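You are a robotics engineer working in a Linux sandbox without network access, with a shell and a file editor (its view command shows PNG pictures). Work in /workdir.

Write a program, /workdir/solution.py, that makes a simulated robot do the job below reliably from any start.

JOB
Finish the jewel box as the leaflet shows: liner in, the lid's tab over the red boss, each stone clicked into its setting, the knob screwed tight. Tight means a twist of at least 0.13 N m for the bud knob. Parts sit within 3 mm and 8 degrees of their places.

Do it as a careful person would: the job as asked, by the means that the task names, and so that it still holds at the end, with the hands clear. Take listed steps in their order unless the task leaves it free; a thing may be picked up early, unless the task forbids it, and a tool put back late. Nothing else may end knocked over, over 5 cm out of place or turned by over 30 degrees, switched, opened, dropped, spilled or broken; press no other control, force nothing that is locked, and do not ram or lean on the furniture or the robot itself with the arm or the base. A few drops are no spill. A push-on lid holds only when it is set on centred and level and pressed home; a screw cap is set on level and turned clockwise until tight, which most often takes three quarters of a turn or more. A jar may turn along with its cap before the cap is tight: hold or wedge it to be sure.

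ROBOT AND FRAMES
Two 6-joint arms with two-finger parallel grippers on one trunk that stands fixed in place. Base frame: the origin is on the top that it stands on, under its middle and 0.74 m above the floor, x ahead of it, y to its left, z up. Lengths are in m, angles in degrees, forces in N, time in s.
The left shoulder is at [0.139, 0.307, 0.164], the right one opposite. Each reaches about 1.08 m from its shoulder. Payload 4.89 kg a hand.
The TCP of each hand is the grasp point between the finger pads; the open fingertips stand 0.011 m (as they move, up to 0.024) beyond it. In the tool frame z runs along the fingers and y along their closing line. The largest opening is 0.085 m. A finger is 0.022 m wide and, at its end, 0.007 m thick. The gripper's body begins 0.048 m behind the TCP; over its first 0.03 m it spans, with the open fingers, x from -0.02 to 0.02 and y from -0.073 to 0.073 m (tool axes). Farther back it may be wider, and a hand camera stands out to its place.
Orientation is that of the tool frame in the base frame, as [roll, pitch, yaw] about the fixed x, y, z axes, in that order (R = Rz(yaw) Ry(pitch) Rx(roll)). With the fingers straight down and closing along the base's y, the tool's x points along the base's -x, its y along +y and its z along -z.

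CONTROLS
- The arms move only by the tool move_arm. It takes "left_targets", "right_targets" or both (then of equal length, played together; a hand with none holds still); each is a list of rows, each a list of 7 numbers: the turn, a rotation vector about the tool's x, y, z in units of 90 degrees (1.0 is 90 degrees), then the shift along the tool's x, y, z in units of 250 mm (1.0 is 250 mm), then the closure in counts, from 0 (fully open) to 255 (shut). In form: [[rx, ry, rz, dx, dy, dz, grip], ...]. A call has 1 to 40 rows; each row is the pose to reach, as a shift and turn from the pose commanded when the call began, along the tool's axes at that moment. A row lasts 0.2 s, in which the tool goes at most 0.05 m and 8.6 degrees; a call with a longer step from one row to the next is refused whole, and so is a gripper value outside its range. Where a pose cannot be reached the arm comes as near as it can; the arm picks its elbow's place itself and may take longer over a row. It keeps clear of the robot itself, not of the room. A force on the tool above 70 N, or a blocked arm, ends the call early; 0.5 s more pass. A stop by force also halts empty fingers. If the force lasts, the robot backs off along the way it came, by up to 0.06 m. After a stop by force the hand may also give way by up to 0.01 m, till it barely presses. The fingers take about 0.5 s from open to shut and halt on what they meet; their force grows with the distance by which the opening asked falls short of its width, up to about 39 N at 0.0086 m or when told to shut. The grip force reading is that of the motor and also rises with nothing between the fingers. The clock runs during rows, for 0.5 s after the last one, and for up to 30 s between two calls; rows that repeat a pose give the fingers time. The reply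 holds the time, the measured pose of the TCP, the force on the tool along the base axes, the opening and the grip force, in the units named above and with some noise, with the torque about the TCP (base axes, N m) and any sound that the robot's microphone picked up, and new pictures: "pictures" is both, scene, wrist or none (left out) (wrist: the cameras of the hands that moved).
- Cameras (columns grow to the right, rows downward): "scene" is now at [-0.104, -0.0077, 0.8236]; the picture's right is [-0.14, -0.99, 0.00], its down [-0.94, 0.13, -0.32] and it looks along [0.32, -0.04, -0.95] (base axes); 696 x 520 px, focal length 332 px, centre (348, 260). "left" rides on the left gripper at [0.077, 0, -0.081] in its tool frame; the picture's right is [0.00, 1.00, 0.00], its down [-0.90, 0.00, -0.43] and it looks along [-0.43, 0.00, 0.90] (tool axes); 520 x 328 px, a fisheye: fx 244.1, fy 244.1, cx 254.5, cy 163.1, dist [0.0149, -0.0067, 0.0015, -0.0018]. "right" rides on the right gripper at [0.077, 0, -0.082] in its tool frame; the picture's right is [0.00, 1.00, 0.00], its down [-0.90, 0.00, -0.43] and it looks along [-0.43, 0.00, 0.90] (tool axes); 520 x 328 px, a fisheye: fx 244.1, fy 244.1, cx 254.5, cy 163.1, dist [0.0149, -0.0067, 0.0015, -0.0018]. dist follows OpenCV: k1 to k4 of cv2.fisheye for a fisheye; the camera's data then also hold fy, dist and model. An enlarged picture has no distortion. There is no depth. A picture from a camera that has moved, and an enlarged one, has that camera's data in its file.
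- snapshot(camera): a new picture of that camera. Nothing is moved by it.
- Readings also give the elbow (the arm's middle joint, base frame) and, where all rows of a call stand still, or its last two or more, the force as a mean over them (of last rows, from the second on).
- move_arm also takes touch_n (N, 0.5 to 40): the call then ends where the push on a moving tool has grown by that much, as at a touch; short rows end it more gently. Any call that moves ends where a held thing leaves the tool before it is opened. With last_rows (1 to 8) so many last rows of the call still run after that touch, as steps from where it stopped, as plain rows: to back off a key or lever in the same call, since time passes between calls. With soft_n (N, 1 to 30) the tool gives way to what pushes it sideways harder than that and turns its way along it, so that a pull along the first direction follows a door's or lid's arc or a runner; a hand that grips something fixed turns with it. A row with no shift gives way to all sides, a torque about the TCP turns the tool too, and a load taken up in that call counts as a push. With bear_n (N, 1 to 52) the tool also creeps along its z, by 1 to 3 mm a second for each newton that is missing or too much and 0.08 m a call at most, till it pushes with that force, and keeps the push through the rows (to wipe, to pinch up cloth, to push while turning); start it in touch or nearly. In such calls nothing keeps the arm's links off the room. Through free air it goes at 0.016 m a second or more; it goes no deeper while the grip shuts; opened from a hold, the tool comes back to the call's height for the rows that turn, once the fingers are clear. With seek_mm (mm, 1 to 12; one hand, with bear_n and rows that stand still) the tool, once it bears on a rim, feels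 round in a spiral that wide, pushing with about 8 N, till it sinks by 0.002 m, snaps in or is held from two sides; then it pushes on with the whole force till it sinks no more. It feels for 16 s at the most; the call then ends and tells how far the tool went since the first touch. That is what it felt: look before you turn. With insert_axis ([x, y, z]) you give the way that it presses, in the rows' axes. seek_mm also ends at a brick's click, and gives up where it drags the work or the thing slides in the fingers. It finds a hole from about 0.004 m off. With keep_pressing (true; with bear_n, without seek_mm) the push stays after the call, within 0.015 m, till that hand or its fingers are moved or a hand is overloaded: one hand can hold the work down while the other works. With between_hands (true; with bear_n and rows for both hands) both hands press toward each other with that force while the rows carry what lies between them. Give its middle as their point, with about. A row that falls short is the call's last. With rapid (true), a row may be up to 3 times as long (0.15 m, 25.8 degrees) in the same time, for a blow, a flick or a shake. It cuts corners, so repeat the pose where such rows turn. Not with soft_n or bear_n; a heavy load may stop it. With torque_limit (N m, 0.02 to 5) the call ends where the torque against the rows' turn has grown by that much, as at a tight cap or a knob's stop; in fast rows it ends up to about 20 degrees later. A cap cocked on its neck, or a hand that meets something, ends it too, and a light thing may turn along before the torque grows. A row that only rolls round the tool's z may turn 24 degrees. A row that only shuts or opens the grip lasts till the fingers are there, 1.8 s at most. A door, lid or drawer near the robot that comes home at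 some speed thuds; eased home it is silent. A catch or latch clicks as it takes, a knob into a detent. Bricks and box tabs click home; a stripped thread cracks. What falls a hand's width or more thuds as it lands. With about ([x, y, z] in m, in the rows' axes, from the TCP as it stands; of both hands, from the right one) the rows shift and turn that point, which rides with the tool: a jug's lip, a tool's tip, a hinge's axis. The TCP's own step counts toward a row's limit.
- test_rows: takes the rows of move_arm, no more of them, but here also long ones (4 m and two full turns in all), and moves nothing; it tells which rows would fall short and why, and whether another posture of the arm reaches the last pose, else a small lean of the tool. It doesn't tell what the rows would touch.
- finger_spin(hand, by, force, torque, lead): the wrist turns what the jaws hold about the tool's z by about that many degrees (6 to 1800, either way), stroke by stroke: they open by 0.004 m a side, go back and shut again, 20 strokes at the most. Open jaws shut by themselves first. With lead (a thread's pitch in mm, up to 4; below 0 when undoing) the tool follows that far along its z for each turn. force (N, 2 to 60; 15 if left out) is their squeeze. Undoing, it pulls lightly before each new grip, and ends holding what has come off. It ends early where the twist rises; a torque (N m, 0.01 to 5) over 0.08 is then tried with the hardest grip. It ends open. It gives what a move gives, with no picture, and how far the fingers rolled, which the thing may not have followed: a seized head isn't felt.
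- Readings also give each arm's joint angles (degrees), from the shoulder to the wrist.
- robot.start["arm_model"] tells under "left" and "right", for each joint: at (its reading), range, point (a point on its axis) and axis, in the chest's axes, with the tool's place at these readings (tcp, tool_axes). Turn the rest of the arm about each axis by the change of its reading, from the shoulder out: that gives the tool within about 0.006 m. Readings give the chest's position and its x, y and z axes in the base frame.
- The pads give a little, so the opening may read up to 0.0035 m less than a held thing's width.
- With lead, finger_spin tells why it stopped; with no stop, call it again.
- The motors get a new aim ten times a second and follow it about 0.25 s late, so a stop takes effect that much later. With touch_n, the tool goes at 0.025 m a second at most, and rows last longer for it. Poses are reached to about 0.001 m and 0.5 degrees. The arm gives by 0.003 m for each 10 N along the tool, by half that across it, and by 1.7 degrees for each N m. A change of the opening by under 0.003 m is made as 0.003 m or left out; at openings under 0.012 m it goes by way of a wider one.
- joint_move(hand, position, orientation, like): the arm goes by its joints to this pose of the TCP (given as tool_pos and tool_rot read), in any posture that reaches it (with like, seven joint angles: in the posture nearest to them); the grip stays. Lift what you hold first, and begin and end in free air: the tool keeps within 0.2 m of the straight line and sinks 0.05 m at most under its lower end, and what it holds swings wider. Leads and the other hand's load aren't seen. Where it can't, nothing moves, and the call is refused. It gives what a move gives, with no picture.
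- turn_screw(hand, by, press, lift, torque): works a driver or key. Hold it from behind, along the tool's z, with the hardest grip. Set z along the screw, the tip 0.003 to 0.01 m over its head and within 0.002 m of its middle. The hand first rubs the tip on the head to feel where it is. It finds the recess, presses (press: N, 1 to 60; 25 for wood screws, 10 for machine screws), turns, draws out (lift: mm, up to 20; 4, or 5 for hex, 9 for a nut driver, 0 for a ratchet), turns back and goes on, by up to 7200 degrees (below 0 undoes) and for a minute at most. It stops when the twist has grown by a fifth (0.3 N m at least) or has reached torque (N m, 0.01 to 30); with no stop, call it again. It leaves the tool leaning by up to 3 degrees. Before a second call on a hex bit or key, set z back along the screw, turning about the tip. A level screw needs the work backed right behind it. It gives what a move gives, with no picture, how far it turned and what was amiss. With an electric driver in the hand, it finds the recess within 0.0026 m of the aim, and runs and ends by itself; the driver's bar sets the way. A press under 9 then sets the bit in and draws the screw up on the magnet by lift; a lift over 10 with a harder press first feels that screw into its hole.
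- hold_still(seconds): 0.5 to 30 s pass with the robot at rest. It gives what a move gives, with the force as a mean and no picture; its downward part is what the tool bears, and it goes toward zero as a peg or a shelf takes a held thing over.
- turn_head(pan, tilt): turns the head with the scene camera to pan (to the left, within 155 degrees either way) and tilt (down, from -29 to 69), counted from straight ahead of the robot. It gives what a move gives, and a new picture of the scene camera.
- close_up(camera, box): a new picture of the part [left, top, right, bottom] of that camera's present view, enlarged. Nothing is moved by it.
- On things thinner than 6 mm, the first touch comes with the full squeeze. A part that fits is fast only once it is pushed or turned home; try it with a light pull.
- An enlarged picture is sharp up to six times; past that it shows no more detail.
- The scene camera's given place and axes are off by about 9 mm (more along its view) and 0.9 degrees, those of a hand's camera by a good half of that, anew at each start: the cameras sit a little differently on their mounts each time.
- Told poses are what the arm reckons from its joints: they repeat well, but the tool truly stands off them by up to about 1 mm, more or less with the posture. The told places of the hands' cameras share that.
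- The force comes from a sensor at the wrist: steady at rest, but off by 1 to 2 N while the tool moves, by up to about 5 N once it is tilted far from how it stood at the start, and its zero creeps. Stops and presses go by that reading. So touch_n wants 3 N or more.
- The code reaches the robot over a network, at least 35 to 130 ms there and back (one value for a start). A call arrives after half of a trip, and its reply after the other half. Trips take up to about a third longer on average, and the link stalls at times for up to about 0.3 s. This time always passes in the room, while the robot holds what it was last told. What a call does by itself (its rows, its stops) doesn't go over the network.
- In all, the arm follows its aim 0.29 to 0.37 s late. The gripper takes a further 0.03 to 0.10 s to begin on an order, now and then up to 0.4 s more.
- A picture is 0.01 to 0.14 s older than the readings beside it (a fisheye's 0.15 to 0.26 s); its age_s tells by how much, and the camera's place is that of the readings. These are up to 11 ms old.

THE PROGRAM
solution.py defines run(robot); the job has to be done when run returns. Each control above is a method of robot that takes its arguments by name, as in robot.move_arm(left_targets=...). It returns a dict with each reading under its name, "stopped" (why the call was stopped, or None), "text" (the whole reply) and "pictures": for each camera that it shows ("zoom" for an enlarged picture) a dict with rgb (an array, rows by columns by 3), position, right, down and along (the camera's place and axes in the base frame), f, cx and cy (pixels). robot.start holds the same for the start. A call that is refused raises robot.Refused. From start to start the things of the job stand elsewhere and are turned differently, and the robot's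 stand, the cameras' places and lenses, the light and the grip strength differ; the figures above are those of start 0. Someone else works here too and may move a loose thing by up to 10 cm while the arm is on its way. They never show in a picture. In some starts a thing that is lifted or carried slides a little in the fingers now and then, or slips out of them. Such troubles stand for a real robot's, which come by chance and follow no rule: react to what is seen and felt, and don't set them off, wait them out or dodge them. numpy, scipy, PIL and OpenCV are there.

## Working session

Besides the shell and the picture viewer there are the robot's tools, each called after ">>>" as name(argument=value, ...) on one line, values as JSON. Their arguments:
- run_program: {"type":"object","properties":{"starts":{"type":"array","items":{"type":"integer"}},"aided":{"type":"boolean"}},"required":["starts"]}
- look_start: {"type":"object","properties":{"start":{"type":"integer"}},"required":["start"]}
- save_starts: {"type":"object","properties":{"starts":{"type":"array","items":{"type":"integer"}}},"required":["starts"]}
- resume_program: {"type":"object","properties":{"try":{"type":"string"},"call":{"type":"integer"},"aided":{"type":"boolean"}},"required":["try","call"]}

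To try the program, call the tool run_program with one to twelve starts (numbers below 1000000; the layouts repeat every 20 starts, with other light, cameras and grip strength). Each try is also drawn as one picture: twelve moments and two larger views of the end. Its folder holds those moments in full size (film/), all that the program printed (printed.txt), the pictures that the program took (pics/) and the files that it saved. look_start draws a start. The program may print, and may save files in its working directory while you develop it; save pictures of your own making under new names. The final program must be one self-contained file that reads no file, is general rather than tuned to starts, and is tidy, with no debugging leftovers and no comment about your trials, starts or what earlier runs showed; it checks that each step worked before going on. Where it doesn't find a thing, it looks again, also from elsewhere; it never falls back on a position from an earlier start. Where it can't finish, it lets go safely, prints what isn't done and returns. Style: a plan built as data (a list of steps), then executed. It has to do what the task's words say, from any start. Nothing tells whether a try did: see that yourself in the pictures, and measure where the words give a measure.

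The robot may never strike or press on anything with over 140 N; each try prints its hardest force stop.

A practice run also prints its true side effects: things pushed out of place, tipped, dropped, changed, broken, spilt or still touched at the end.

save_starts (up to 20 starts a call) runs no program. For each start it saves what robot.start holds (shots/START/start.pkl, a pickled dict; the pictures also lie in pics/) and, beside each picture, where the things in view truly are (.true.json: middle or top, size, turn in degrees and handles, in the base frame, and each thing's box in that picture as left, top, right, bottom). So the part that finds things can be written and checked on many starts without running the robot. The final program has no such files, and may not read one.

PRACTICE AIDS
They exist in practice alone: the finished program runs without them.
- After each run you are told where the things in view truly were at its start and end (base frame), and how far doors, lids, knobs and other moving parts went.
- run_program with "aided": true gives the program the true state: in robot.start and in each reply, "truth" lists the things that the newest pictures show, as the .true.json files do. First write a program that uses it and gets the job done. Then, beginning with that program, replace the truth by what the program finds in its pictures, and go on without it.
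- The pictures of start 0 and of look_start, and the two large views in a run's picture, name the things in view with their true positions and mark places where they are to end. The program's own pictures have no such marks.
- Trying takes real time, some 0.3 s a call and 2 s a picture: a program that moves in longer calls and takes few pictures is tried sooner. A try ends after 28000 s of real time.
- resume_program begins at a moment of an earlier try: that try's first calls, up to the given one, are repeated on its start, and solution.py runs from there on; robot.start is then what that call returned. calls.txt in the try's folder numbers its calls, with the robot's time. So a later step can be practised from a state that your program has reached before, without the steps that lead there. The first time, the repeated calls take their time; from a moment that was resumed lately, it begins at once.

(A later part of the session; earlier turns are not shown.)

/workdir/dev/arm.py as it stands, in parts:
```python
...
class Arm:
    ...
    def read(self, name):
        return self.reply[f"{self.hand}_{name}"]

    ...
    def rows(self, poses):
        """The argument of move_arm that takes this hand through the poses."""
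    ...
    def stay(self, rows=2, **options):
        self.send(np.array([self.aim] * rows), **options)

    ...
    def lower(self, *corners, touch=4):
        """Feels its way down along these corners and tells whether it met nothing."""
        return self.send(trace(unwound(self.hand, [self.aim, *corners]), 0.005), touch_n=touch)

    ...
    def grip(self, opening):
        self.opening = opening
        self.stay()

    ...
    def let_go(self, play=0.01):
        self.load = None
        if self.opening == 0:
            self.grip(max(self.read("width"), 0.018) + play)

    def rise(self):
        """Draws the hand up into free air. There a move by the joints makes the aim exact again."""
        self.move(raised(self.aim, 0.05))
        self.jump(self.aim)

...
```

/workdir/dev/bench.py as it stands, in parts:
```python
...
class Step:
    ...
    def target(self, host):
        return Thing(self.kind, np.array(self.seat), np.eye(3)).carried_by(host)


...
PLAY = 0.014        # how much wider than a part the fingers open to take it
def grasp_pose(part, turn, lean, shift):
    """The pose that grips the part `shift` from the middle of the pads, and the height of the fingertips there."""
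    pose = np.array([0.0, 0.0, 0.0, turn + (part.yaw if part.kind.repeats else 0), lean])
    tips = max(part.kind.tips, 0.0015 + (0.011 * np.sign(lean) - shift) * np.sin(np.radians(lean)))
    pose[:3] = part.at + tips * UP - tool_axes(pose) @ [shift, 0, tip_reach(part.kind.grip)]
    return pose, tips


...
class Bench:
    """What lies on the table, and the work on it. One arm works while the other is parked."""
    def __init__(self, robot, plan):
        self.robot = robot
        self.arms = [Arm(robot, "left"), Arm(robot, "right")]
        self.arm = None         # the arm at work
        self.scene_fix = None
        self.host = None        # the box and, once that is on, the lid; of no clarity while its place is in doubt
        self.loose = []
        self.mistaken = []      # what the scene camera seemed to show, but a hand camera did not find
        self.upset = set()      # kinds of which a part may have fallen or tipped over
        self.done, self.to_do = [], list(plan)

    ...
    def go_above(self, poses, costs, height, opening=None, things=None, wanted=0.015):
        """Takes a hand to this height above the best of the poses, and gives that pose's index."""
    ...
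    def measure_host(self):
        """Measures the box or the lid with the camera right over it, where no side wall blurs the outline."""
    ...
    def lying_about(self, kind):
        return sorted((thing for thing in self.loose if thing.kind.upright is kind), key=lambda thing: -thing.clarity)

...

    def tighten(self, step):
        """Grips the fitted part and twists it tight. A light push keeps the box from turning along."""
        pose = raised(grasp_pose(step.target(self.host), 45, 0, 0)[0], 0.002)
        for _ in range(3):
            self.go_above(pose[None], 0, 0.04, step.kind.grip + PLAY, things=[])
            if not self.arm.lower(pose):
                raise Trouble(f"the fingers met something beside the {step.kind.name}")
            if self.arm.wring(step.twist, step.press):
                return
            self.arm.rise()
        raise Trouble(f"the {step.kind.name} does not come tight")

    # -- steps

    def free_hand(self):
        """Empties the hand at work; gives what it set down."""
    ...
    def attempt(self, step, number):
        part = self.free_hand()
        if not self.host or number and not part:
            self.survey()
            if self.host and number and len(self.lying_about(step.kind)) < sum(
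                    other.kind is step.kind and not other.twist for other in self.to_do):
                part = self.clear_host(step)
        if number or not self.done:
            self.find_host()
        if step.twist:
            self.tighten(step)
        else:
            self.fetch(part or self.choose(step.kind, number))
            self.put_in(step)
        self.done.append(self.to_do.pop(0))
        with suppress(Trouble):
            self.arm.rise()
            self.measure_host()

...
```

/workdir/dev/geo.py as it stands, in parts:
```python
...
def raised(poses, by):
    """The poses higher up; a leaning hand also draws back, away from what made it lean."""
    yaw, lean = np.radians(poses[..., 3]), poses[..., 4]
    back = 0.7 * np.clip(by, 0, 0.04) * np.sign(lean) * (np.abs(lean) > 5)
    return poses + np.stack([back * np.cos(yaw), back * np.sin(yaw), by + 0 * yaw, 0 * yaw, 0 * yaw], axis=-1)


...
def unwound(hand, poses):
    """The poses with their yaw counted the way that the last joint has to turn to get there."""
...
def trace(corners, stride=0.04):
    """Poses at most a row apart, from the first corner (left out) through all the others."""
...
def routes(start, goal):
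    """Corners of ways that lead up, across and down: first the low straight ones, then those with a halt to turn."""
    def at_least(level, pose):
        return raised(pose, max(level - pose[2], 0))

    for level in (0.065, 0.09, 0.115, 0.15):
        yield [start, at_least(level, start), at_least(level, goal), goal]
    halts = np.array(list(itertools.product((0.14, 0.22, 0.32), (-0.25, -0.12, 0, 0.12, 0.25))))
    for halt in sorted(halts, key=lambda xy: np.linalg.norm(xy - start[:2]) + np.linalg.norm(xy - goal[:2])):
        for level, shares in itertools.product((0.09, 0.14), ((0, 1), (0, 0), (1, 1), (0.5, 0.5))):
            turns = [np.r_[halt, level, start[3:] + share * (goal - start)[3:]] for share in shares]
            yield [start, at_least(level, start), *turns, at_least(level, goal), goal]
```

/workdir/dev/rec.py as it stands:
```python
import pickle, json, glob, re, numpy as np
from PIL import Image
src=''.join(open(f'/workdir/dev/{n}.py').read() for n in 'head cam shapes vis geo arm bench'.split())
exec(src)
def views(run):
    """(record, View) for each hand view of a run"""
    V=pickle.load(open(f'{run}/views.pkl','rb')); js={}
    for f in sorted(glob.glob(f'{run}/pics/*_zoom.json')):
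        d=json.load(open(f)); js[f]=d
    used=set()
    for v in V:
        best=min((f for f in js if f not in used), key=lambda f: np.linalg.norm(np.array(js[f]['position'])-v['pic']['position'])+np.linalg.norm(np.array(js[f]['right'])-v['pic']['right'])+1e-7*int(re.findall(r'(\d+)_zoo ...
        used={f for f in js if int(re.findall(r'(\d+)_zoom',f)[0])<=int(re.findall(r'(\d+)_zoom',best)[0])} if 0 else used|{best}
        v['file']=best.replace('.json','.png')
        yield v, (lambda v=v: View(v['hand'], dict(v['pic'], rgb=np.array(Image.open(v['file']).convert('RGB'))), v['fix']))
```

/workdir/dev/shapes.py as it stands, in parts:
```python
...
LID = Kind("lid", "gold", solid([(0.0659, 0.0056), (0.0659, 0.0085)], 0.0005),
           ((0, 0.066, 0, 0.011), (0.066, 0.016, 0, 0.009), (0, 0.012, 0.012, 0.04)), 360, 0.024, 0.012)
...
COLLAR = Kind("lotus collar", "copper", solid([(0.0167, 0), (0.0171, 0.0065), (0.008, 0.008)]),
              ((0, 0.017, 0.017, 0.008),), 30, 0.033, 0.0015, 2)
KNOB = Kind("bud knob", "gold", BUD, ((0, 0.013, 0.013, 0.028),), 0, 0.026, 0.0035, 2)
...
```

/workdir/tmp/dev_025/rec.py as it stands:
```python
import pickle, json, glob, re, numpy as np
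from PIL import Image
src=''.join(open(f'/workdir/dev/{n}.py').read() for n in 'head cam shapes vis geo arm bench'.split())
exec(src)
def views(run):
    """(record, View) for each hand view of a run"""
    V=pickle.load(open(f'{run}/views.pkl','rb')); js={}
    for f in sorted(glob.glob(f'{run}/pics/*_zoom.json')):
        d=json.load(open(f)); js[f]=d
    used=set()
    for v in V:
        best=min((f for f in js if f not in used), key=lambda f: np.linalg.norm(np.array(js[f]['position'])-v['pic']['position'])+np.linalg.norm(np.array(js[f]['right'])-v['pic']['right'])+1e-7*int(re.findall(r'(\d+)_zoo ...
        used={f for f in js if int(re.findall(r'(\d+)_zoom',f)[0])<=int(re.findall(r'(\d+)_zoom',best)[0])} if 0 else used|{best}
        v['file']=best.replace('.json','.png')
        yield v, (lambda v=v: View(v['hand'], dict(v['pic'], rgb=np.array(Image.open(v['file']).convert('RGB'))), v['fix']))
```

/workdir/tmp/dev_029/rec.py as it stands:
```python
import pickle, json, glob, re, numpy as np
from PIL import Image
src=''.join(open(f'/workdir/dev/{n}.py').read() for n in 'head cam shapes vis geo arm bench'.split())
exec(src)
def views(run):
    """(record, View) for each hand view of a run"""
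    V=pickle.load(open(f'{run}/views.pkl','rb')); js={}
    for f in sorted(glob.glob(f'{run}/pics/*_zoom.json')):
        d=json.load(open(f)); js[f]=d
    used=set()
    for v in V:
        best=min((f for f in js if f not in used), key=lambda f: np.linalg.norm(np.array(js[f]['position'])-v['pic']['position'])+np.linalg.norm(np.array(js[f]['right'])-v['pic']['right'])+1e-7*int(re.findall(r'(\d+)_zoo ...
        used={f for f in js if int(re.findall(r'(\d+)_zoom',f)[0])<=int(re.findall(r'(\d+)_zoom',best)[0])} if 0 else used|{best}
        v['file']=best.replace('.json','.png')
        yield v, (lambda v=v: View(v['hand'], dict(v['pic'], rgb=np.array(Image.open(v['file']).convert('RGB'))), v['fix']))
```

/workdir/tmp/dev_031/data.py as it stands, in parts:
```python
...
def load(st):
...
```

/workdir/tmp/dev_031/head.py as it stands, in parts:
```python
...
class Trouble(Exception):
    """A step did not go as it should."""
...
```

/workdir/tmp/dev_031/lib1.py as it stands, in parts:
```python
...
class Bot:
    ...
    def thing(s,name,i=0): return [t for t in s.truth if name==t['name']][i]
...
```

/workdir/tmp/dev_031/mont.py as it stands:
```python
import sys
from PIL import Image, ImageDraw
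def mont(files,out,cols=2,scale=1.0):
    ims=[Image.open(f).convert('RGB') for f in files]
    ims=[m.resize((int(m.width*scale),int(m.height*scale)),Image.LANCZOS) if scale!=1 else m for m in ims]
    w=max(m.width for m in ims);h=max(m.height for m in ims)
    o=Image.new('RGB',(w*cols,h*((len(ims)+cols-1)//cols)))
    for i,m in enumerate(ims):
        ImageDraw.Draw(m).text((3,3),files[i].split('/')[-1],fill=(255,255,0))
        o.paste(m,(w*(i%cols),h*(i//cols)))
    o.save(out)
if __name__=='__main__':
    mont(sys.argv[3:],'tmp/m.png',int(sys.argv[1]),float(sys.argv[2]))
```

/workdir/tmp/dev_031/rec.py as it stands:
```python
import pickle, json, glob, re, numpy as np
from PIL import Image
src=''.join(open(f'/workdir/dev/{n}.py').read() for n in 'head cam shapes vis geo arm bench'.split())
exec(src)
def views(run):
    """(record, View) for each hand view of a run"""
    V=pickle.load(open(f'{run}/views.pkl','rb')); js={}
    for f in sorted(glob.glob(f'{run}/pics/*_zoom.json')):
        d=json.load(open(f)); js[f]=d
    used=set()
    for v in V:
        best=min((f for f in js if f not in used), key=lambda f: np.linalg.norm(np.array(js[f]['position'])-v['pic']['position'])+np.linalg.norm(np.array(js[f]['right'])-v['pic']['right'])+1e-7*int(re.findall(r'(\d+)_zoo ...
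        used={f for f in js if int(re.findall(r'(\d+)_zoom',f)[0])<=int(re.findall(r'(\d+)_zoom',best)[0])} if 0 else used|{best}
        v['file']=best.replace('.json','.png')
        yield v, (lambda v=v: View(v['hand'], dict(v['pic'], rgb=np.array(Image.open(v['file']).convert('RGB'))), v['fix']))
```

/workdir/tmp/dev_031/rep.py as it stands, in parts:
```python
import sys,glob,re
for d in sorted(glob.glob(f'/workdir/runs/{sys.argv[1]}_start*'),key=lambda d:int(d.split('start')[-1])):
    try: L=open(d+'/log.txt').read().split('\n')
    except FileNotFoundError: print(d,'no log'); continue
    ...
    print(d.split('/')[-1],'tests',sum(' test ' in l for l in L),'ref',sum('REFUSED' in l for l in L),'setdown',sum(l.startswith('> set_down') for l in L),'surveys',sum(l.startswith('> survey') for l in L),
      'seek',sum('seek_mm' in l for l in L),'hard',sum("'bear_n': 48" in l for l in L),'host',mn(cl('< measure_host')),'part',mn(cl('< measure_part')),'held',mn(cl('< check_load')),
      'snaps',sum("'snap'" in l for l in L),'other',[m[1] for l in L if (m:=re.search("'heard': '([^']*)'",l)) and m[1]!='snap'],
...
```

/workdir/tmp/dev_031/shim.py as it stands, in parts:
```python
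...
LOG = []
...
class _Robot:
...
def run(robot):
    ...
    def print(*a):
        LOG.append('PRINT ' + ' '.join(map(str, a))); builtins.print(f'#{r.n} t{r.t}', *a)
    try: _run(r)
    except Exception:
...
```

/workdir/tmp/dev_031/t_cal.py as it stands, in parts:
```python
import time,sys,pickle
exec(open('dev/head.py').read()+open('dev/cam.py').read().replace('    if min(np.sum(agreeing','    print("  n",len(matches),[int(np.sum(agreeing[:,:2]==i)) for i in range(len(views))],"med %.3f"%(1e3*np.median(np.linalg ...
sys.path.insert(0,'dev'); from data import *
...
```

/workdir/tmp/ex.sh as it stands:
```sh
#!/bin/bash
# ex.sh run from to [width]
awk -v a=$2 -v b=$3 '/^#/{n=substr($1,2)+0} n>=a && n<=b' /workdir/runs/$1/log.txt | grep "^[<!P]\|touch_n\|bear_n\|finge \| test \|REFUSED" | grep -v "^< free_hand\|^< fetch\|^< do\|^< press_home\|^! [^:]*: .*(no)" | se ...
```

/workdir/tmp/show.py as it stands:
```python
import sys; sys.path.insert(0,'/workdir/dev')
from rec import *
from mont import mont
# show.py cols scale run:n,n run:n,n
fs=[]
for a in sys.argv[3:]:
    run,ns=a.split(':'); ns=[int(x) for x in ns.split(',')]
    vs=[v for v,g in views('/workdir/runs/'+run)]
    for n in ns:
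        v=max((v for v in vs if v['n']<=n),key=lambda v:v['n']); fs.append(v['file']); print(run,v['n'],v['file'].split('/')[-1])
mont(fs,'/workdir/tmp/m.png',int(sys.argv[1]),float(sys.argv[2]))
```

```bash
cd /workdir; cp -r dev tmp/dev_036; cat > tmp/ed.py <<'E'
def sub(f, a, b):
    s=open(f).read(); assert s.count(a)==1,(f,a,s.count(a)); open(f,'w').write(s.replace(a,b))
A='dev/arm.py'; B='dev/bench.py'; G='dev/geo.py'; S='dev/shapes.py'; V='dev/vis.py'; C='dev/cam.py'
E
python3 - <<'E'
exec(open('tmp/ed.py').read())
sub(G,'(0.065, 0.09, 0.115, 0.15)','(0.065, 0.095, 0.125, 0.15)')
sub(B,'''    def tighten(self, step):
        """Grips the fitted part and twists it tight. A light push keeps the box from turning along."""
        pose = raised(grasp_pose(step.target(self.host), 45, 0, 0)[0], 0.002)
        for _ in range(3):
            self.go_above(pose[None], 0, 0.04, step.kind.grip + PLAY, things=[])
            if not self.arm.lower(pose):
                raise Trouble(f"the fingers met something beside the {step.kind.name}")
''','''    def reach_around_middle(self):
        """Brings the open fingers down around the uppermost part in the middle of the lid, clear of the stones."""
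        fitted = [step.target(self.host) for step in self.done if step.kind in (COLLAR, KNOB)]
        part = [self.host, *fitted][-1]
        pose = raised(grasp_pose(part, 45, 0, 0)[0], 0.002)
        self.go_above(pose[None], 0, 0.04, part.kind.grip + PLAY, things=[])
        if not self.arm.lower(pose):
            raise Trouble(f"the fingers met something beside the {part.kind.name}")

    def shift_host(self, shift):
        """Slides the closed box till it stands this far ahead of its own place."""
        self.reach_around_middle()
        arm, start = self.arm, self.arm.aim
        arm.grip(0)
        arm.lower(start + [shift - self.shift, 0, 0, 0, 0], touch=25)
        self.host, self.shift = replace(self.host, at=self.host.at + (arm.aim - start)[:3] * [1, 1, 0]), shift
        arm.let_go()
        arm.rise()
        self.measure_host()

    def tighten(self, step):
        """Grips the fitted part and twists it tight. A light push keeps the box from turning along."""
        for _ in range(3):
            self.reach_around_middle()
''')
sub(B,'''        self.loose = []
        self.mistaken''','''        self.shift = 0.0        # how far the box has been slid ahead to get at a part behind it
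        self.loose = []
        self.mistaken''')
sub(B,'''        if step.twist:
            self.tighten(step)
        else:
''','''        if step.twist:
            self.tighten(step)
        else:
            in_the_open = any(np.linalg.norm(thing.at) > 0.11 for thing in self.lying_about(step.kind))
            if number > 1 and self.host.kind is LID and not (in_the_open or self.shift):
                self.shift_host(0.04)   # a fallen part may lie between the box and the mast
''')
sub(B,'''            self.arm.rise()
            self.measure_host()

    def do''','''            self.arm.rise()
            self.measure_host()
            if self.shift:
                self.shift_host(0.0)

    def do''')
E
cat > dev/sab.py <<'E'

# ---- development: let parts fall
SAB = dict(rng=None, at=None, n=0)
LEGS = [0, 0, 1]
_put = Bench.put_in
def _put2(self, step):
    if SAB['rng'] is None: SAB['rng'] = np.random.default_rng(int(self.robot.start['pictures']['scene']['rgb'].sum()) + SEED); SAB['seen'] = set()
    SAB['at'] = None
    if step not in SAB['seen']:
        SAB['seen'].add(step)
        if SAB['rng'].random() < PROB.get(step.kind.name.split()[0], 0):
            leg = SAB['rng'].choice(LEGS) if not step.kind.large else 0
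            SAB['at'] = (leg, SAB['rng'].uniform(*SHARE) if leg == 0 else SAB['rng'].random()); SAB['n'] = 0
    try: return _put(self, step)
    finally: SAB['at'] = None
Bench.put_in = _put2
_move = Arm.move
def _move2(self, *corners):
    if SAB['at'] and self.load:
        SAB['n'] += 1
        if SAB['n'] - 1 == SAB['at'][0]:
            poses = trace(unwound(self.hand, [self.aim, *corners])); k = min(int(len(poses) * SAB['at'][1]), len(poses) - 1, 35); SAB['at'] = None
            poses = poses[:k + 3]; rows = self.rows(poses); key = next(iter(rows))
            for r in rows[key][k:]: r[6] = max(0, 255 - (self.width + 0.012) * 3000)
            self.reply = self.robot.move_arm(**rows); self.aim = self.pose
            LOG.append(f'SABOTAGE {self.load.kind.name} {poses[k][:3].round(3)}')
            self.stay(3)
    return _move(self, *corners)
Arm.move = _move2
_attempt = Bench.attempt
def _attempt2(self, step, number):
    if number > 4: raise Trouble('-')
    return _attempt(self, step, number)
Bench.attempt = _attempt2
_do = Bench.do
def _do2(self, step):
    try: _do(self, step)
    except Trouble:
        LOG.append('GAVEUP ' + str(step))
        if step.kind.large or step.kind in (COLLAR, KNOB): raise
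        self.to_do.pop(0)
Bench.do = _do2
QUIET = True
E
python3 - <<'E'
exec(open('/workdir/tmp/ed.py').read())
sub('/workdir/dev/shim.py',"""LOG.append('PRINT ' + ' '.join(map(str, a))); builtins.print(f'#{r.n} t{r.t}', *a)""","""LOG.append('PRINT ' + ' '.join(map(str, a)))
        if 'QUIET' not in globals(): builtins.print(f'#{r.n} t{r.t}', *a)""")
E
cat > dev/drops.py <<'E'
import sys,glob,re,pickle,numpy as np
# drops.py RUN: what became of each forced drop
for d in sorted(glob.glob(f'/workdir/runs/{sys.argv[1]}_start*'),key=lambda d:int(d.split('start')[-1])):
    L=open(d+'/log.txt').read().split('\n'); print(d.split('/')[-1]); n=0; line=None
    for l in L:
        if l.startswith('#'): n=int(l.split()[0][1:])
        if l.startswith('SABOTAGE'):
            if line: print(line)
            line=f'  #{n} '+l[9:].replace(' stone','').replace('  ',' ')+':'; first=True
        elif line:
            if l.startswith('PRINT') and ': -' not in l and 'slipped' not in l: line+=' !'+re.sub(r'the (\w+ (stone|collar|knob)|lid|liner) ?','',l.split(': ',1)[1])[:26]
            if l.startswith('< measure_part') and first: line+=' '+l[15:].strip(); first=False
            if l.startswith('< set_down'): line+=' sd'
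            if l.startswith('< shift_host'): line+=' SHIFT'
            if l.startswith('GAVEUP'): line+=f' GAVEUP#{n}'
            if l.startswith('Traceback'): line+=' CRASH'
            if "'pop'" in l: line+=' POP'
    if line: print(line)
E
dev/build.sh dev "SEED=0; SHARE=(0.8,1); LEGS=[0,1]; PROB=dict(turquoise=.25,coral=.5,lapis=.4,lotus=1,bud=1)"
```

```text
1382 ../solution.py
```

>>> run_program(starts=[1,4,7,10,14,17], aided=true)

```text
start 1: the program ran to its end; ended at 690 s after 581 calls; force stops 0; side effects: none; picture: runs/037_start1/film.png
truly, at the start (base frame, m): velvet liner middle [0.218, -0.179, 0.013], turned 53.0 degrees; jewel box lid middle [0.027, -0.201, 0.02], turned 87.0 degrees; lotus collar middle [-0.041, 0.094, 0.004], turned 71.0 degrees; square turquoise stone middle [0.127, 0.121, 0.007], turned 55.0 degrees; square turquoise stone middle [0.246, 0.058, 0.007], turned 141.0 degrees; square turquoise stone middle [0.271, 0.146, 0.007], turned 91.0 degrees; square turquoise stone middle [0.248, 0.357, 0.007], turned 120.0 degrees; round coral stone middle [0.282, 0.101, 0.008], turned 45.0 degrees; round coral stone middle [0.118, 0.196, 0.008], turned 133.0 degrees; round lapis stone middle [0.18, 0.181, 0.008], turned 96.0 degrees; round lapis stone middle [0.163, 0.375, 0.008], turned 116.0 degrees; bud knob middle [0.081, 0.251, 0.014], turned 89.0 degrees; jewel box middle [0.131, 0.0, 0.02], turned 90.0 degrees
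truly, at the end (base frame, m): velvet liner middle [0.13, 0.0, 0.017], turned 90.0 degrees; jewel box lid middle [0.139, 0.001, 0.054], turned 90.0 degrees; lotus collar middle [0.11, 0.009, 0.056], turned 168.0 degrees; square turquoise stone middle [0.086, -0.044, 0.052], turned 89.0 degrees; square turquoise stone middle [0.176, -0.044, 0.052], turned -90.0 degrees; square turquoise stone middle [0.086, 0.046, 0.052], turned 180.0 degrees; square turquoise stone middle [0.176, 0.046, 0.052], turned -91.0 degrees; round coral stone middle [0.086, 0.001, 0.052], turned -75.0 degrees; round coral stone middle [0.176, 0.001, 0.052], turned 12.0 degrees; round lapis stone middle [0.131, -0.044, 0.052], turned 97.0 degrees; round lapis stone middle [0.131, 0.046, 0.052], turned 146.0 degrees; bud knob middle [0.081, 0.251, 0.014], turned 89.0 degrees
calls 581 time 689.9 cpu 19

start 4: the program ran to its end; ended at 1439 s after 1295 calls; force stops 0; side effects: none; picture: runs/037_start4/film.png
truly, at the start (base frame, m): velvet liner middle [0.222, -0.217, 0.013], turned 109.0 degrees; jewel box lid middle [0.014, -0.27, 0.02], turned 111.0 degrees; lotus collar middle [0.138, 0.057, 0.004], turned 85.0 degrees; square turquoise stone middle [0.215, 0.062, 0.007], turned 97.0 degrees; square turquoise stone middle [0.26, 0.083, 0.007], turned 102.0 degrees; square turquoise stone middle [0.085, 0.18, 0.007], turned 102.0 degrees; round coral stone middle [0.209, 0.121, 0.008], turned 70.0 degrees; round coral stone middle [0.111, 0.139, 0.008], turned 162.0 degrees; round lapis stone middle [0.28, 0.172, 0.008], turned 78.0 degrees; round lapis stone middle [0.145, 0.239, 0.008], turned 82.0 degrees; bud knob middle [-0.023, 0.128, 0.014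], turned 124.0 degrees
truly, at the end (base frame, m): jewel box lid middle [0.178, -0.051, 0.054], turned 90.0 degrees; lotus collar middle [0.193, -0.034, 0.048], turned -77.0 degrees; square turquoise stone middle [0.126, -0.006, 0.052], turned -89.0 degrees; square turquoise stone middle [0.125, -0.096, 0.052], turned -91.0 degrees; square turquoise stone middle [0.216, -0.006, 0.052], turned 1.0 degrees; square turquoise stone middle [0.215, -0.096, 0.052], turned -180.0 degrees; round coral stone middle [0.125, -0.051, 0.052], turned -50.0 degrees; round coral stone middle [0.15, -0.001, 0.052], turned 157.0 degrees; round lapis stone middle [0.171, -0.006, 0.052], turned 101.0 degrees; round lapis stone middle [0.17, -0.096, 0.052], turned 120.0 degrees; bud knob middle [-0.023, 0.128, 0.014], turned 124.0 degrees
calls 1295 time 1439.1 cpu 51

start 7: the program ran to its end; ended at 1117 s after 961 calls; force stops 0; side effects: none; picture: runs/037_start7/film.png
truly, at the start (base frame, m): velvet liner middle [0.218, -0.243, 0.013], turned 94.0 degrees; jewel box lid middle [0.024, -0.238, 0.02], turned 105.0 degrees; lotus collar middle [0.083, 0.251, 0.004], turned 109.0 degrees; square turquoise stone middle [0.283, 0.093, 0.007], turned 54.0 degrees; square turquoise stone middle [0.244, 0.061, 0.007], turned 82.0 degrees; square turquoise stone middle [0.062, 0.104, 0.007], turned 80.0 degrees; square turquoise stone middle [0.012, 0.22, 0.007], turned 158.0 degrees; round coral stone middle [0.255, 0.232, 0.008], turned 63.0 degrees; round coral stone middle [0.218, 0.238, 0.008], turned 86.0 degrees; round lapis stone middle [0.157, 0.15, 0.008], turned 89.0 degrees; round lapis stone middle [0.177, 0.277, 0.008], turned 85.0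 degrees; bud knob middle [-0.012, 0.301, 0.014], turned 66.0 degrees
truly, at the end (base frame, m): velvet liner middle [0.131, 0.0, 0.017], turned 90.0 degrees; jewel box lid middle [0.139, 0.001, 0.054], turned 90.0 degrees; lotus collar middle [0.11, 0.026, 0.05], turned -126.0 degrees; square turquoise stone middle [0.086, 0.046, 0.052], turned 180.0 degrees; square turquoise stone middle [0.086, -0.044, 0.052], turned -91.0 degrees; square turquoise stone middle [0.176, 0.046, 0.052], turned -90.0 degrees; square turquoise stone middle [0.176, -0.044, 0.052], turned -90.0 degrees; round coral stone middle [0.086, 0.001, 0.052], turned -176.0 degrees; round coral stone middle [0.176, 0.001, 0.052], turned 71.0 degrees; round lapis stone middle [0.131, 0.046, 0.052], turned -123.0 degrees; round lapis stone middle [0.131, -0.044, 0.052], turned -174.0 degrees; bud knob middle [-0.012, 0.301, 0.014], turned 66.0 degrees
calls 961 time 1116.9 cpu 37

start 10: the program ran to its end; ended at 844 s after 749 calls; force stops 0; side effects: none; picture: runs/037_start10/film.png
truly, at the start (base frame, m): velvet liner middle [0.22, -0.277, 0.013], turned 89.0 degrees; jewel box lid middle [0.004, -0.234, 0.02], turned 60.0 degrees; lotus collar middle [0.093, 0.099, 0.004], turned 94.0 degrees; square turquoise stone middle [0.157, 0.068, 0.007], turned 110.0 degrees; square turquoise stone middle [0.214, 0.075, 0.007], turned 117.0 degrees; square turquoise stone middle [0.258, 0.064, 0.007], turned 145.0 degrees; square turquoise stone middle [0.105, 0.293, 0.007], turned 111.0 degrees; round coral stone middle [0.185, 0.167, 0.008], turned 111.0 degrees; round coral stone middle [0.041, 0.159, 0.008], turned 112.0 degrees; round lapis stone middle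 [0.159, 0.278, 0.008], turned 101.0 degrees; round lapis stone middle [0.294, 0.247, 0.008], turned 64.0 degrees; bud knob middle [-0.006, 0.227, 0.014], turned 91.0 degrees; jewel box middle [0.131, -0.05, 0.02], turned 90.0 degrees
truly, at the end (base frame, m): jewel box lid middle [0.139, -0.05, 0.054], turned 90.0 degrees; lotus collar middle [0.108, -0.031, 0.048], turned 112.0 degrees; square turquoise stone middle [0.176, -0.005, 0.052], turned -1.0 degrees; square turquoise stone middle [0.175, -0.095, 0.052], turned 90.0 degrees; square turquoise stone middle [0.085, -0.094, 0.052], turned -90.0 degrees; square turquoise stone middle [0.086, -0.004, 0.052], turned 90.0 degrees; round coral stone middle [0.086, -0.049, 0.052], turned -113.0 degrees; round coral stone middle [0.176, -0.05, 0.052], turned -162.0 degrees; round lapis stone middle [0.131, -0.005, 0.052], turned 116.0 degrees; round lapis stone middle [0.13, -0.095, 0.052], turned -167.0 degrees; bud knob middle [-0.006, 0.227, 0.014], turned 91.0 degrees
calls 749 time 843.7 cpu 28

start 14: the program ran to its end; ended at 1560 s after 1285 calls; force stops 0; side effects: none; picture: runs/037_start14/film.png
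truly, at the start (base frame, m): velvet liner middle [0.219, -0.169, 0.013], turned 61.0 degrees; jewel box lid middle [0.016, -0.152, 0.02], turned 120.0 degrees; lotus collar middle [0.054, 0.193, 0.004], turned 65.0 degrees; square turquoise stone middle [0.237, 0.152, 0.007], turned 84.0 degrees; square turquoise stone middle [0.117, 0.211, 0.007], turned 136.0 degrees; square turquoise stone middle [0.005, 0.138, 0.007], turned 147.0 degrees; square turquoise stone middle [0.142, 0.267, 0.007], turned 148.0 degrees; round coral stone middle [0.113, 0.159, 0.008], turned 98.0 degrees; round coral stone middle [0.273, 0.34, 0.008], turned 133.0 degrees; round lapis stone middle [0.171, 0.339, 0.008], turned 110.0 degrees; round lapis stone middle [0.115, 0.324, 0.008], turned 98.0 degrees; bud knob middle [-0.022, 0.315, 0.014], turned 52.0 degrees; jewel box middle [0.131, 0.05, 0.02], turned 90.0 degrees
truly, at the end (base frame, m): jewel box lid middle [0.139, 0.049, 0.054], turned 90.0 degrees; lotus collar middle [0.079, 0.074, 0.055], turned -175.0 degrees; square turquoise stone middle [0.086, 0.005, 0.052], turned 179.0 degrees; square turquoise stone middle [0.176, 0.004, 0.052], turned 180.0 degrees; square turquoise stone middle [0.177, 0.094, 0.052], turned 179.0 degrees; square turquoise stone middle [0.087, 0.095, 0.052], turned 179.0 degrees; round coral stone middle [0.176, 0.049, 0.052], turned -164.0 degrees; round coral stone middle [0.086, 0.05, 0.052], turned 72.0 degrees; round lapis stone middle [0.111, 0.053, 0.053], turned -80.0 degrees; round lapis stone middle [0.115, 0.324, 0.008], turned 98.0 degrees; bud knob middle [-0.022, 0.315, 0.014], turned 52.0 degrees
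calls 1285 time 1559.7 cpu 56

start 17: the program ran to its end; ended at 1210 s after 985 calls; force stops 0; side effects: none; picture: runs/037_start17/film.png
truly, at the start (base frame, m): velvet liner middle [0.202, -0.242, 0.013], turned 113.0 degrees; jewel box lid middle [0.026, -0.158, 0.02], turned 90.0 degrees; lotus collar middle [0.14, 0.109, 0.004], turned 87.0 degrees; square turquoise stone middle [0.242, 0.169, 0.007], turned 36.0 degrees; square turquoise stone middle [0.261, 0.076, 0.007], turned 70.0 degrees; square turquoise stone middle [0.189, 0.106, 0.007], turned 93.0 degrees; square turquoise stone middle [0.165, 0.205, 0.007], turned 156.0 degrees; round coral stone middle [0.091, 0.279, 0.008], turned 99.0 degrees; round coral stone middle [0.04, 0.228, 0.008], turned 152.0 degrees; round lapis stone middle [0.241, 0.291, 0.008], turned 87.0 degrees; round lapis stone middle [0.222, 0.228, 0.008], turned 129.0 degrees; bud knob middle [-0.041, 0.222, 0.014], turned 118.0 degrees
truly, at the end (base frame, m): jewel box lid middle [0.139, 0.0, 0.054], turned 89.0 degrees; lotus collar middle [0.105, 0.009, 0.055], turned -3.0 degrees; square turquoise stone middle [0.175, -0.045, 0.052], turned -1.0 degrees; square turquoise stone middle [0.259, 0.0, 0.007], turned 179.0 degrees; square turquoise stone middle [0.086, 0.046, 0.052], turned 179.0 degrees; square turquoise stone middle [0.176, 0.045, 0.052], turned -91.0 degrees; round coral stone middle [0.176, 0.0, 0.052], turned -171.0 degrees; round coral stone middle [0.086, 0.001, 0.052], turned 172.0 degrees; round lapis stone middle [0.131, 0.045, 0.052], turned -94.0 degrees; round lapis stone middle [0.13, -0.045, 0.052], turned 129.0 degrees; bud knob middle [-0.041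, 0.222, 0.014], turned 118.0 degrees
calls 985 time 1209.8 cpu 37
```

```bash
cd /workdir; python3 dev/drops.py 037
```

```text
037_start1
  #229 coral [0.175 0.001 0.125]: <coral/ [120.0, 29.2, 44.0] y30.2 c0.42> sd sd sd sd
  #500 lotus collar [0.114 0.001 0.125]: !is not where it was. !is not where it was. !the fingers met something  !the fingers met something  GAVEUP#577 !fit ; fit ; tighten 
037_start4
  #202 turquoise [ 0.098 -0.051 0.125]: <turquoise [100.1, -32.8, 44.0] y79.5 c0.82> sd
  #395 turquoise [ 0.121 -0.031 0.125]: <turquoise [124.5, -4.3, 44.0] y39.2 c0.75> sd
  #503 coral [ 0.136 -0.051 0.125]: <coral/ [102.5, -51.8, 44.0] y-141.0 c0.62> sd !went down without a click, sd !went down without a click, sd !went down without a click, sd !went down without a click, GAVEUP#716 sd
  #750 coral [ 0.088 -0.051 0.125]: <coral// [210.8, 121.0, -0.0] y41.0 c0.69>
  #815 lapis [ 0.122 -0.023 0.121]: <lapis/ [188.9, 47.5, -0.0] y-114.3 c0.91> sd sd
  #952 lapis [ 0.105 -0.015 0.118]: <lapis/ [105.9, 84.6, -0.0] y143.1 c0.45> sd sd sd
  #1130 lotus collar [ 0.106 -0.031 0.125]: !no hand can get there. !no hand can get there. SHIFT !no lotus collar is to be s !no hand can get there. GAVEUP#1295 !fit ; fit ; tighten 
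037_start7
  #124 turquoise [0.175 0.046 0.125]: <turquoise [158.5, -10.5, 44.0] y57.8 c0.64> sd !went down without a click, sd sd sd
  #441 coral [0.115 0.035 0.116]: <coral/ [104.5, 190.5, -0.0] y-80.3 c0.84> sd
  #581 lapis [0.114 0.024 0.125]: <lapis/ [117.3, 31.0, 44.0] y-63.0 c0.78> sd sd
  #724 lapis [0.108 0.035 0.118]: <lapis// [104.4, 211.2, -0.0] y43.3 c0.86>
  #799 lotus collar [0.131 0.  0.124]: !no lotus collar is to be s !the fingers met something  !the fingers met something  !the fingers met something  GAVEUP#957 !fit ; fit ; tighten 
037_start10
  #154 turquoise [ 0.086 -0.005 0.098]: <turquoise/ [103.5, 292.5, -0.0] y20.9 c0.71> sd
  #317 coral [ 0.098 -0.049 0.125]: <coral [102.8, -40.3, 44.0] y4.6 c0.64> sd sd sd
  #539 lapis [ 0.117 -0.019 0.119]: <lapis/ [145.8, 72.4, -0.0] y-92.3 c0.80> sd sd
  #665 lotus collar [ 0.097 -0.026 0.12 ]: !is not where it was. !the fingers met something  !the fingers met something  !the fingers met something  GAVEUP#745 !fit ; fit ; tighten 
037_start14
  #130 turquoise [0.098 0.051 0.125]: <turquoise/ [102.5, 70.7, 44.0] y3.4 c0.97> sd sd
  #293 turquoise [0.176 0.005 0.125]: <turquoise/ [188.2, 38.6, 44.0] y25.5 c0.69> sd sd !went down without a click, sd sd sd
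  #597 coral [0.099 0.05 0.125]: <coral/ [156.4, 106.9, 44.0] y107.1 c0.73> sd sd
  #738 coral [0.099 0.049 0.125]: <coral [115.5, 75.9, 44.0] y49.7 c0.88> sd !no hand can get there.
  #876 lapis [0.099 0.049 0.125]: <lapis/ [105.6, 66.3, 44.0] y-50.7 c0.84> !no hand can get there. !no hand can get there. !no hand can get there. GAVEUP#953 !no hand can get there. !no hand can get there. !no hand can get there. !no hand can get there. !no hand can get there. GAVEUP#1111
  #1123 lotus collar [0.094 0.065 0.122]: !no lotus collar is to be s !the fingers met something  !the fingers met something  !the fingers met something  GAVEUP#1281 !fit ; fit ; tighten 
037_start17
  #290 turquoise [ 0.091 -0.021 0.111]: <turquoise [83.8, 1.6, 44.0] y17.8 c0.56> sd !the left hand was stopped  !the left hand was stopped  !the left hand was stopped  sd !went down without a click, GAVEUP#411 sd sd sd !did not go home. sd !went down without a click, sd !is not where it was.
  #654 coral [ 0.085 -0.   0.098]: <coral/ [107.7, -0.2, 44.0] y-129.6 c0.60> sd sd sd
  #869 lotus collar [0.131 0.001 0.124]: !is not where it was. !the fingers met something  !the fingers met something  !the fingers met something  GAVEUP#981 !fit ; fit ; tighten 
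```

```bash
cd /workdir; for s in 1 4 7 10 14 17; do awk '/SABOTAGE lotus/{p=1} p&&/> clear_host/{q=1} q&&/picture/{print substr($1,2); exit}' runs/037_start$s/log.txt | sed "s/^/037_start$s:/"; done > tmp/l.txt; python3 tmp/show.py 3 0.75 $(cat tmp/l.txt) 037_start14:900 037_start4:640 037_start17:305 >/dev/null; python3 - <<'E'
import pickle
for a in open('/workdir/tmp/l.txt').read().split():
    r,n=a.split(':'); V=pickle.load(open(f'/workdir/runs/{r}/views.pkl','rb'))
    v=[v for v in V if v['n']==int(n)][0]
    print(a,[{k:t[k] for k in t if k in('centre','yaw','tilt')} for t in v['truth'] if 'collar' in t['name']])
print([t for t in v['truth'] if 'collar' in t['name']])
E
```

```text
037_start1:550 [{'centre': [0.11, 0.009, 0.056], 'yaw': 167.0, 'tilt': 148}]
037_start4:1145 [{'centre': [0.154, -0.034, 0.048], 'yaw': -77.0, 'tilt': 180}]
037_start7:814 [{'centre': [0.11, 0.026, 0.05], 'yaw': -126.0, 'tilt': 174}]
037_start10:698 [{'centre': [0.108, -0.031, 0.048], 'yaw': 112.0, 'tilt': 0}]
037_start14:1138 [{'centre': [0.079, 0.074, 0.055], 'yaw': -175.0, 'tilt': 34}]
037_start17:884 [{'centre': [0.105, 0.009, 0.055], 'yaw': -3.0, 'tilt': 151}]
[{'name': 'lotus collar', 'centre': [0.105, 0.009, 0.055], 'size': [0.034, 0.032, 0.008], 'yaw': -3.0, 'tilt': 151, 'foot_top_z': [0.042, 0.069]}]
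```

View /workdir/tmp/m.png

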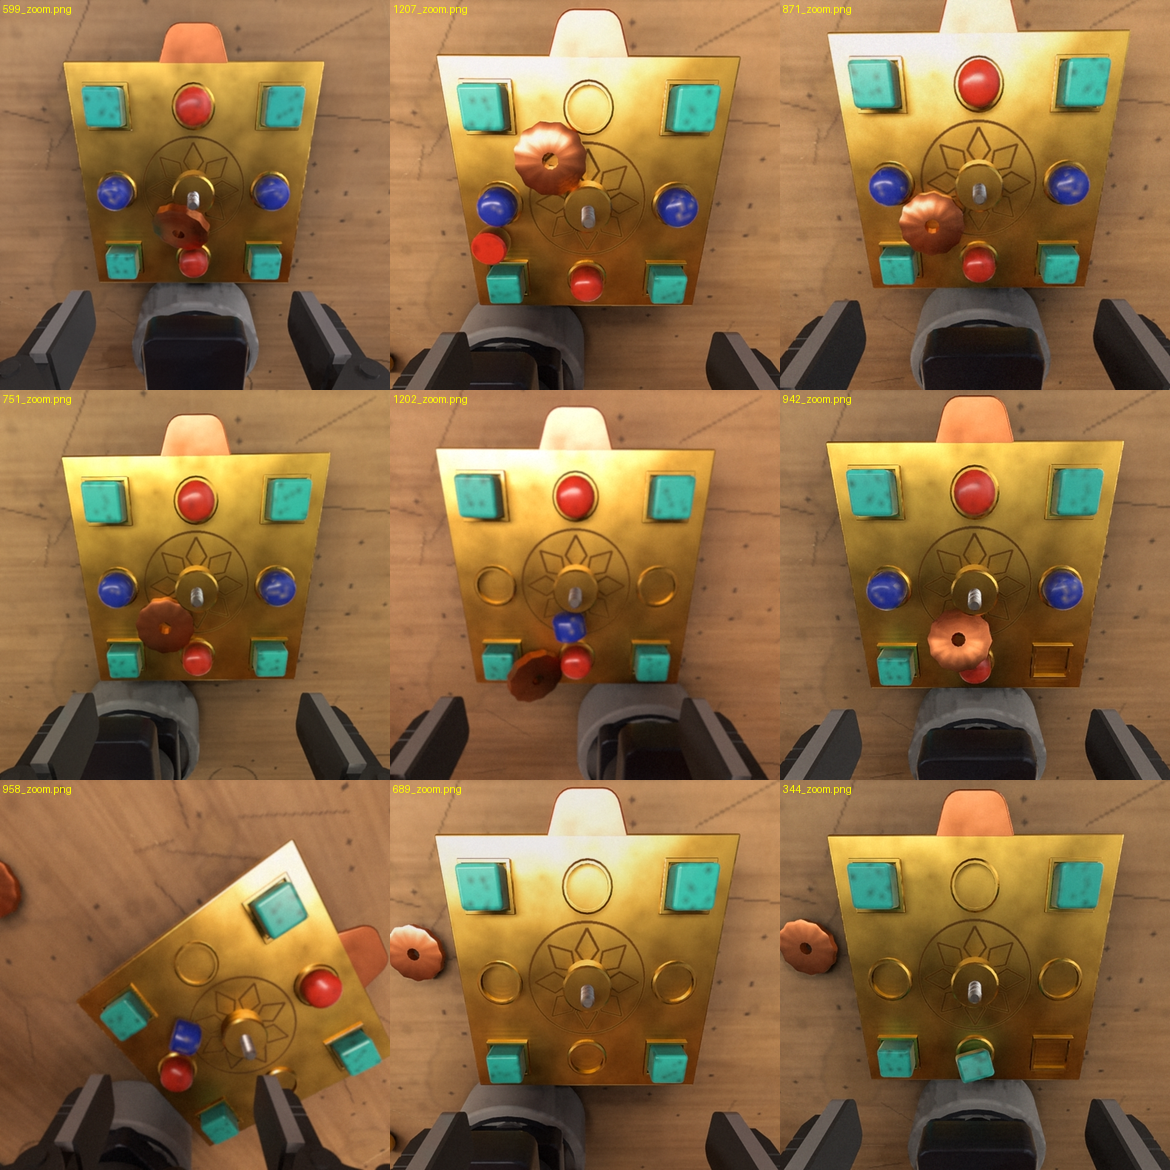

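```bash
cd /workdir; tmp/ex.sh 037_start4 503 640 150 | grep -v "measure_host\|find_host\|bear_n': 48" | head -42; echo; awk '/^#/{n=substr($1,2)+0} n>=322 && n<=350' runs/037_start17/log.txt | grep -v "picture\|truth\|^>\|free_hand\|fetch" | cut -c1-170 | head -30
```

```text
! put_in: the coral stone slipped out of the fingers
PRINT To fit the coral stone: the coral stone slipped out of the fingers.
< survey  <lid [130.5, -50.4, 34.0] y-0.1 c0.71> <turquoise [175.6, -5.4, 44.0] y-0.1 c0.00> <turquoise [175.5, -95.4, 44.0] y-0.1 c0.00> <turquoise [
< measure_part <coral/ [102.5, -51.8, 44.0] y-141.0 c0.62> 
< inspect <coral/ [102.5, -52.6, 44.0] y-140.5 c0.45> 
< measure_part <coral/ [102.8, -53.7, 44.0] y-137.9 c0.43> 
#537 l t617.0 9 {'touch_n': 4} [0.0987, -0.0573, 0.0736] [180.0, 0.0, 42.0] F[0.1, -0.4, 0.0] M0.01 w0.0318   e[-0.4, -0.3, 0.3]
< pick False <coral/ [5.5, 0.8, 29.8] y172.9 c0.54>
#543 l t624.5 9 {'touch_n': 4} [0.1586, -0.1659, 0.029] [-179.9, 0.2, 87.0] F[-0.7, -0.2, 0.3] M0.01 w0.0196 TOUCH  e[-0.3, -0.5, 14.2]
< set_down <coral/ [159.6, -160.6, -0.0] y-85.9 c1.00> 
< clear_host <coral/ [159.6, -160.6, -0.0] y-85.9 c1.00> 
< measure_part <coral/ [155.9, -163.7, -0.0] y-83.0 c0.48> 
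< inspect <coral [158.4, -161.8, -0.0] y-0.0 c0.38> 
< measure_part <coral [157.6, -163.1, -0.0] y-0.0 c0.68> 
#569 l t649.6 8 {'touch_n': 4} [0.1578, -0.1633, 0.0292] [-180.0, 0.2, 120.3] F[0.7, 0.3, 0.2] M0.0 w0.0318   e[0.2, -0.2, -0.1]
< pick True <coral [0.4, -0.0, 29.3] y119.8 c0.54>
< check_load  <coral [0.6, -0.1, 29.3] y119.8 c0.73>
#579 l t660.9 6 {'touch_n': 3} [0.1758, -0.0506, 0.0751] [179.9, 0.2, 0.1] F[-0.9, -1.3, 0.5] M0.02 w0.0178 TOUCH  e[0.2, 0.1, 4.8]
#580 l t662.5 5 {'bear_n': 20} [0.175, -0.0509, 0.0728] [-180.0, 0.2, 0.1] F[-6.7, 3.7, 20.1] M0.01 w0.0178   e[-0.8, -0.3, -2.3]
#581 l t664.1 5 {'bear_n': 20} [0.175, -0.0509, 0.0728] [-180.0, 0.2, 0.1] F[-6.3, 3.4, 17.6] M0.01 w0.0178   e[-0.8, -0.3, -2.3]
! press_home: the coral stone went down without a click, as it does upside down
! put_in: the coral stone went down without a click, as it does upside down
PRINT To fit the coral stone: the coral stone went down without a click, as it does upside down.
#587 l t671.6 9 {'touch_n': 4} [0.2594, -0.0603, 0.0273] [180.0, 0.2, 0.1] F[0.0, -0.9, 1.3] M0.01 w0.0178 TOUCH  e[-0.1, -0.2, 13.0]
< set_down <coral// [259.9, -60.2, -0.0] y-119.7 c1.00> 
< measure_part <coral// [259.5, -60.3, 0.0] y-119.7 c0.48> 
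< inspect <coral [264.1, -61.6, 0.0] y-0.0 c0.42> 
< measure_part <coral [264.2, -61.5, 0.0] y-0.0 c0.75> 
#613 l t693.4 8 {'touch_n': 4} [0.2638, -0.0616, 0.0287] [-180.0, 0.0, 134.9] F[-0.1, -0.6, 0.4] M0.01 w0.0311   e[-0.4, -0.1, -0.6]
< pick True <coral [-0.8, 0.3, 29.7] y134.9 c0.56>
< check_load  <coral [-1.2, 0.1, 29.7] y134.9 c0.60>
#623 l t704.9 6 {'touch_n': 3} [0.1773, -0.0514, 0.0753] [-179.8, -0.1, 0.1] F[0.1, -0.5, 1.1] M0.02 w0.0181 TOUCH  e[-0.2, -0.3, 4.6]
#624 l t706.5 5 {'bear_n': 20} [0.1764, -0.0511, 0.0728] [-179.9, 0.0, 0.1] F[-5.7, 4.3, 20.0] M0.03 w0.0181   e[-0.9, 0.3, -2.5]
#625 l t708.2 5 {'bear_n': 20} [0.1764, -0.0512, 0.0728] [-179.9, 0.0, 0.1] F[-5.6, 4.0, 19.5] M0.03 w0.0181   e[-0.9, 0.2, -2.5]
! press_home: the coral stone went down without a click, as it does upside down
! put_in: the coral stone went down without a click, as it does upside down
PRINT To fit the coral stone: the coral stone went down without a click, as it does upside down.
#631 l t715.7 9 {'touch_n': 4} [0.2618, -0.0597, 0.0273] [-179.8, -0.1, 0.1] F[-0.1, -0.6, 0.5] M0.01 w0.0181 TOUCH  e[0.6, 0.2, 12.6]
< set_down <coral// [260.6, -59.7, -0.0] y-134.8 c1.00> 

#323 move_ l t398.8 1  [0.0829, 0.0005, 0.1132] [-180.0, -0.2, 17.7] F[0.3, 0.1, -0.9] M-0.01 w0.032   e[-0.4, 0.2, -0.1]
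#324 move_ l t401.2 9 {'touch_n': 4} [0.0831, 0.0003, 0.0735] [-180.0, -0.2, 17.7] F[-0.3, -0.3, -0.4] M0.0 w0.032   e[-0.2, -0.0, 0.2]
#325 move_ l t402.5 2  [0.0831, 0.0003, 0.0734] [-180.0, -0.1, 17.7] F[-0.4, -0.1, -0.2] M0.0 w0.0179   e[-0.2, -0.0, 0.1]
#326 move_ l t403.6 2  [0.0831, 0.0003, 0.0734] [-180.0, -0.2, 17.7] F[-0.4, -0.1, -0.1] M0.0 w0.0179   e[-0.2, -0.0, 0.1]
< pick False <turquoise [-1.0, -0.7, 29.4] y2.0 c0.42>
#329 move_ l t405.8 6  [0.1007, -0.1405, 0.0568] [-180.0, -0.2, 17.7] F[0.0, -0.1, -0.1] M0.0 w0.0179   e[-0.4, -0.2, 0.1]
#330 move_ l t408.1 9 {'touch_n': 4} [0.1006, -0.1409, 0.0275] [179.9, -0.1, 17.7] F[0.1, -0.4, 0.8] M-0.01 w0.0179 the force on the tool changed by as much as was asked;
#331 move_ l t409.4 2  [0.1011, -0.14, 0.0276] [179.9, -0.1, 17.7] F[0.0, -0.2, 0.2] M-0.01 w0.0374   e[0.5, 0.9, 0.1]
#332 move_ l t410.5 2  [0.1008, -0.1405, 0.0775] [179.9, -0.1, 17.7] F[-0.2, -0.3, -0.4] M-0.02 w0.0374   e[0.2, 0.4, 0.0]
#333 joint l t411.4 0  [0.1007, -0.1406, 0.0772] [179.9, -0.1, 17.7] F[0.0, -0.2, -0.3] M-0.02 w0.0374  
< set_down <turquoise [99.5, -140.6, -0.0] y15.7 c1.00> 
< clear_host <turquoise [99.5, -140.6, -0.0] y15.7 c1.00> 
#335 move_ l t412.9 4  [0.0976, 0.0017, 0.1249] [179.8, 0.2, 0.1] F[-0.2, -0.5, 0.0] M-0.02 w0.0842   e[0.2, 0.0, -0.1]
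#336 move_ l t414.0 2  [0.0976, 0.0014, 0.125] [180.0, 0.2, 0.1] F[-0.2, -0.5, 0.1] M-0.01 w0.0842   e[0.2, -0.3, 0.0]
< measure_host  <lid [130.1, 1.9, 34.0] y-0.1 c0.75>
< find_host  <lid [130.1, 1.9, 34.0] y-0.1 c0.75>
#339 move_ l t415.8 4  [0.0943, -0.1405, 0.069] [-179.8, 0.3, 0.6] F[0.0, -0.4, 0.3] M0.0 w0.0597   e[-0.2, 0.2, -0.3]
#340 move_ l t416.9 2  [0.0948, -0.1405, 0.0692] [179.9, 0.3, 0.6] F[-0.2, 0.1, 0.1] M0.0 w0.0597   e[0.3, 0.2, -0.1]
< measure_part <turquoise [96.6, -141.3, -0.0] y12.4 c0.62> 
#343 move_ l t419.4 8  [0.0992, -0.1453, 0.069] [179.8, 0.1, -62.6] F[-0.5, -0.1, 0.1] M0.01 w0.0597   e[0.3, 0.4, -0.3]
#344 move_ l t420.5 2  [0.0992, -0.1453, 0.0691] [179.8, 0.1, -62.5] F[-0.2, -0.1, 0.0] M0.0 w0.0597   e[0.3, 0.4, -0.2]
#347 move_ l t424.4 15  [0.0936, -0.145, 0.0694] [179.8, 0.0, 57.3] F[-0.3, -0.2, -0.1] M0.0 w0.0597   e[-0.3, 0.5, 0.1]
#348 move_ l t425.5 2  [0.0936, -0.145, 0.0694] [179.8, 0.0, 57.1] F[-0.1, -0.1, 0.1] M0.01 w0.0597   e[-0.3, 0.5, 0.1]
< inspect <turquoise/ [98.2, -141.5, -0.0] y17.5 c0.93> 
```

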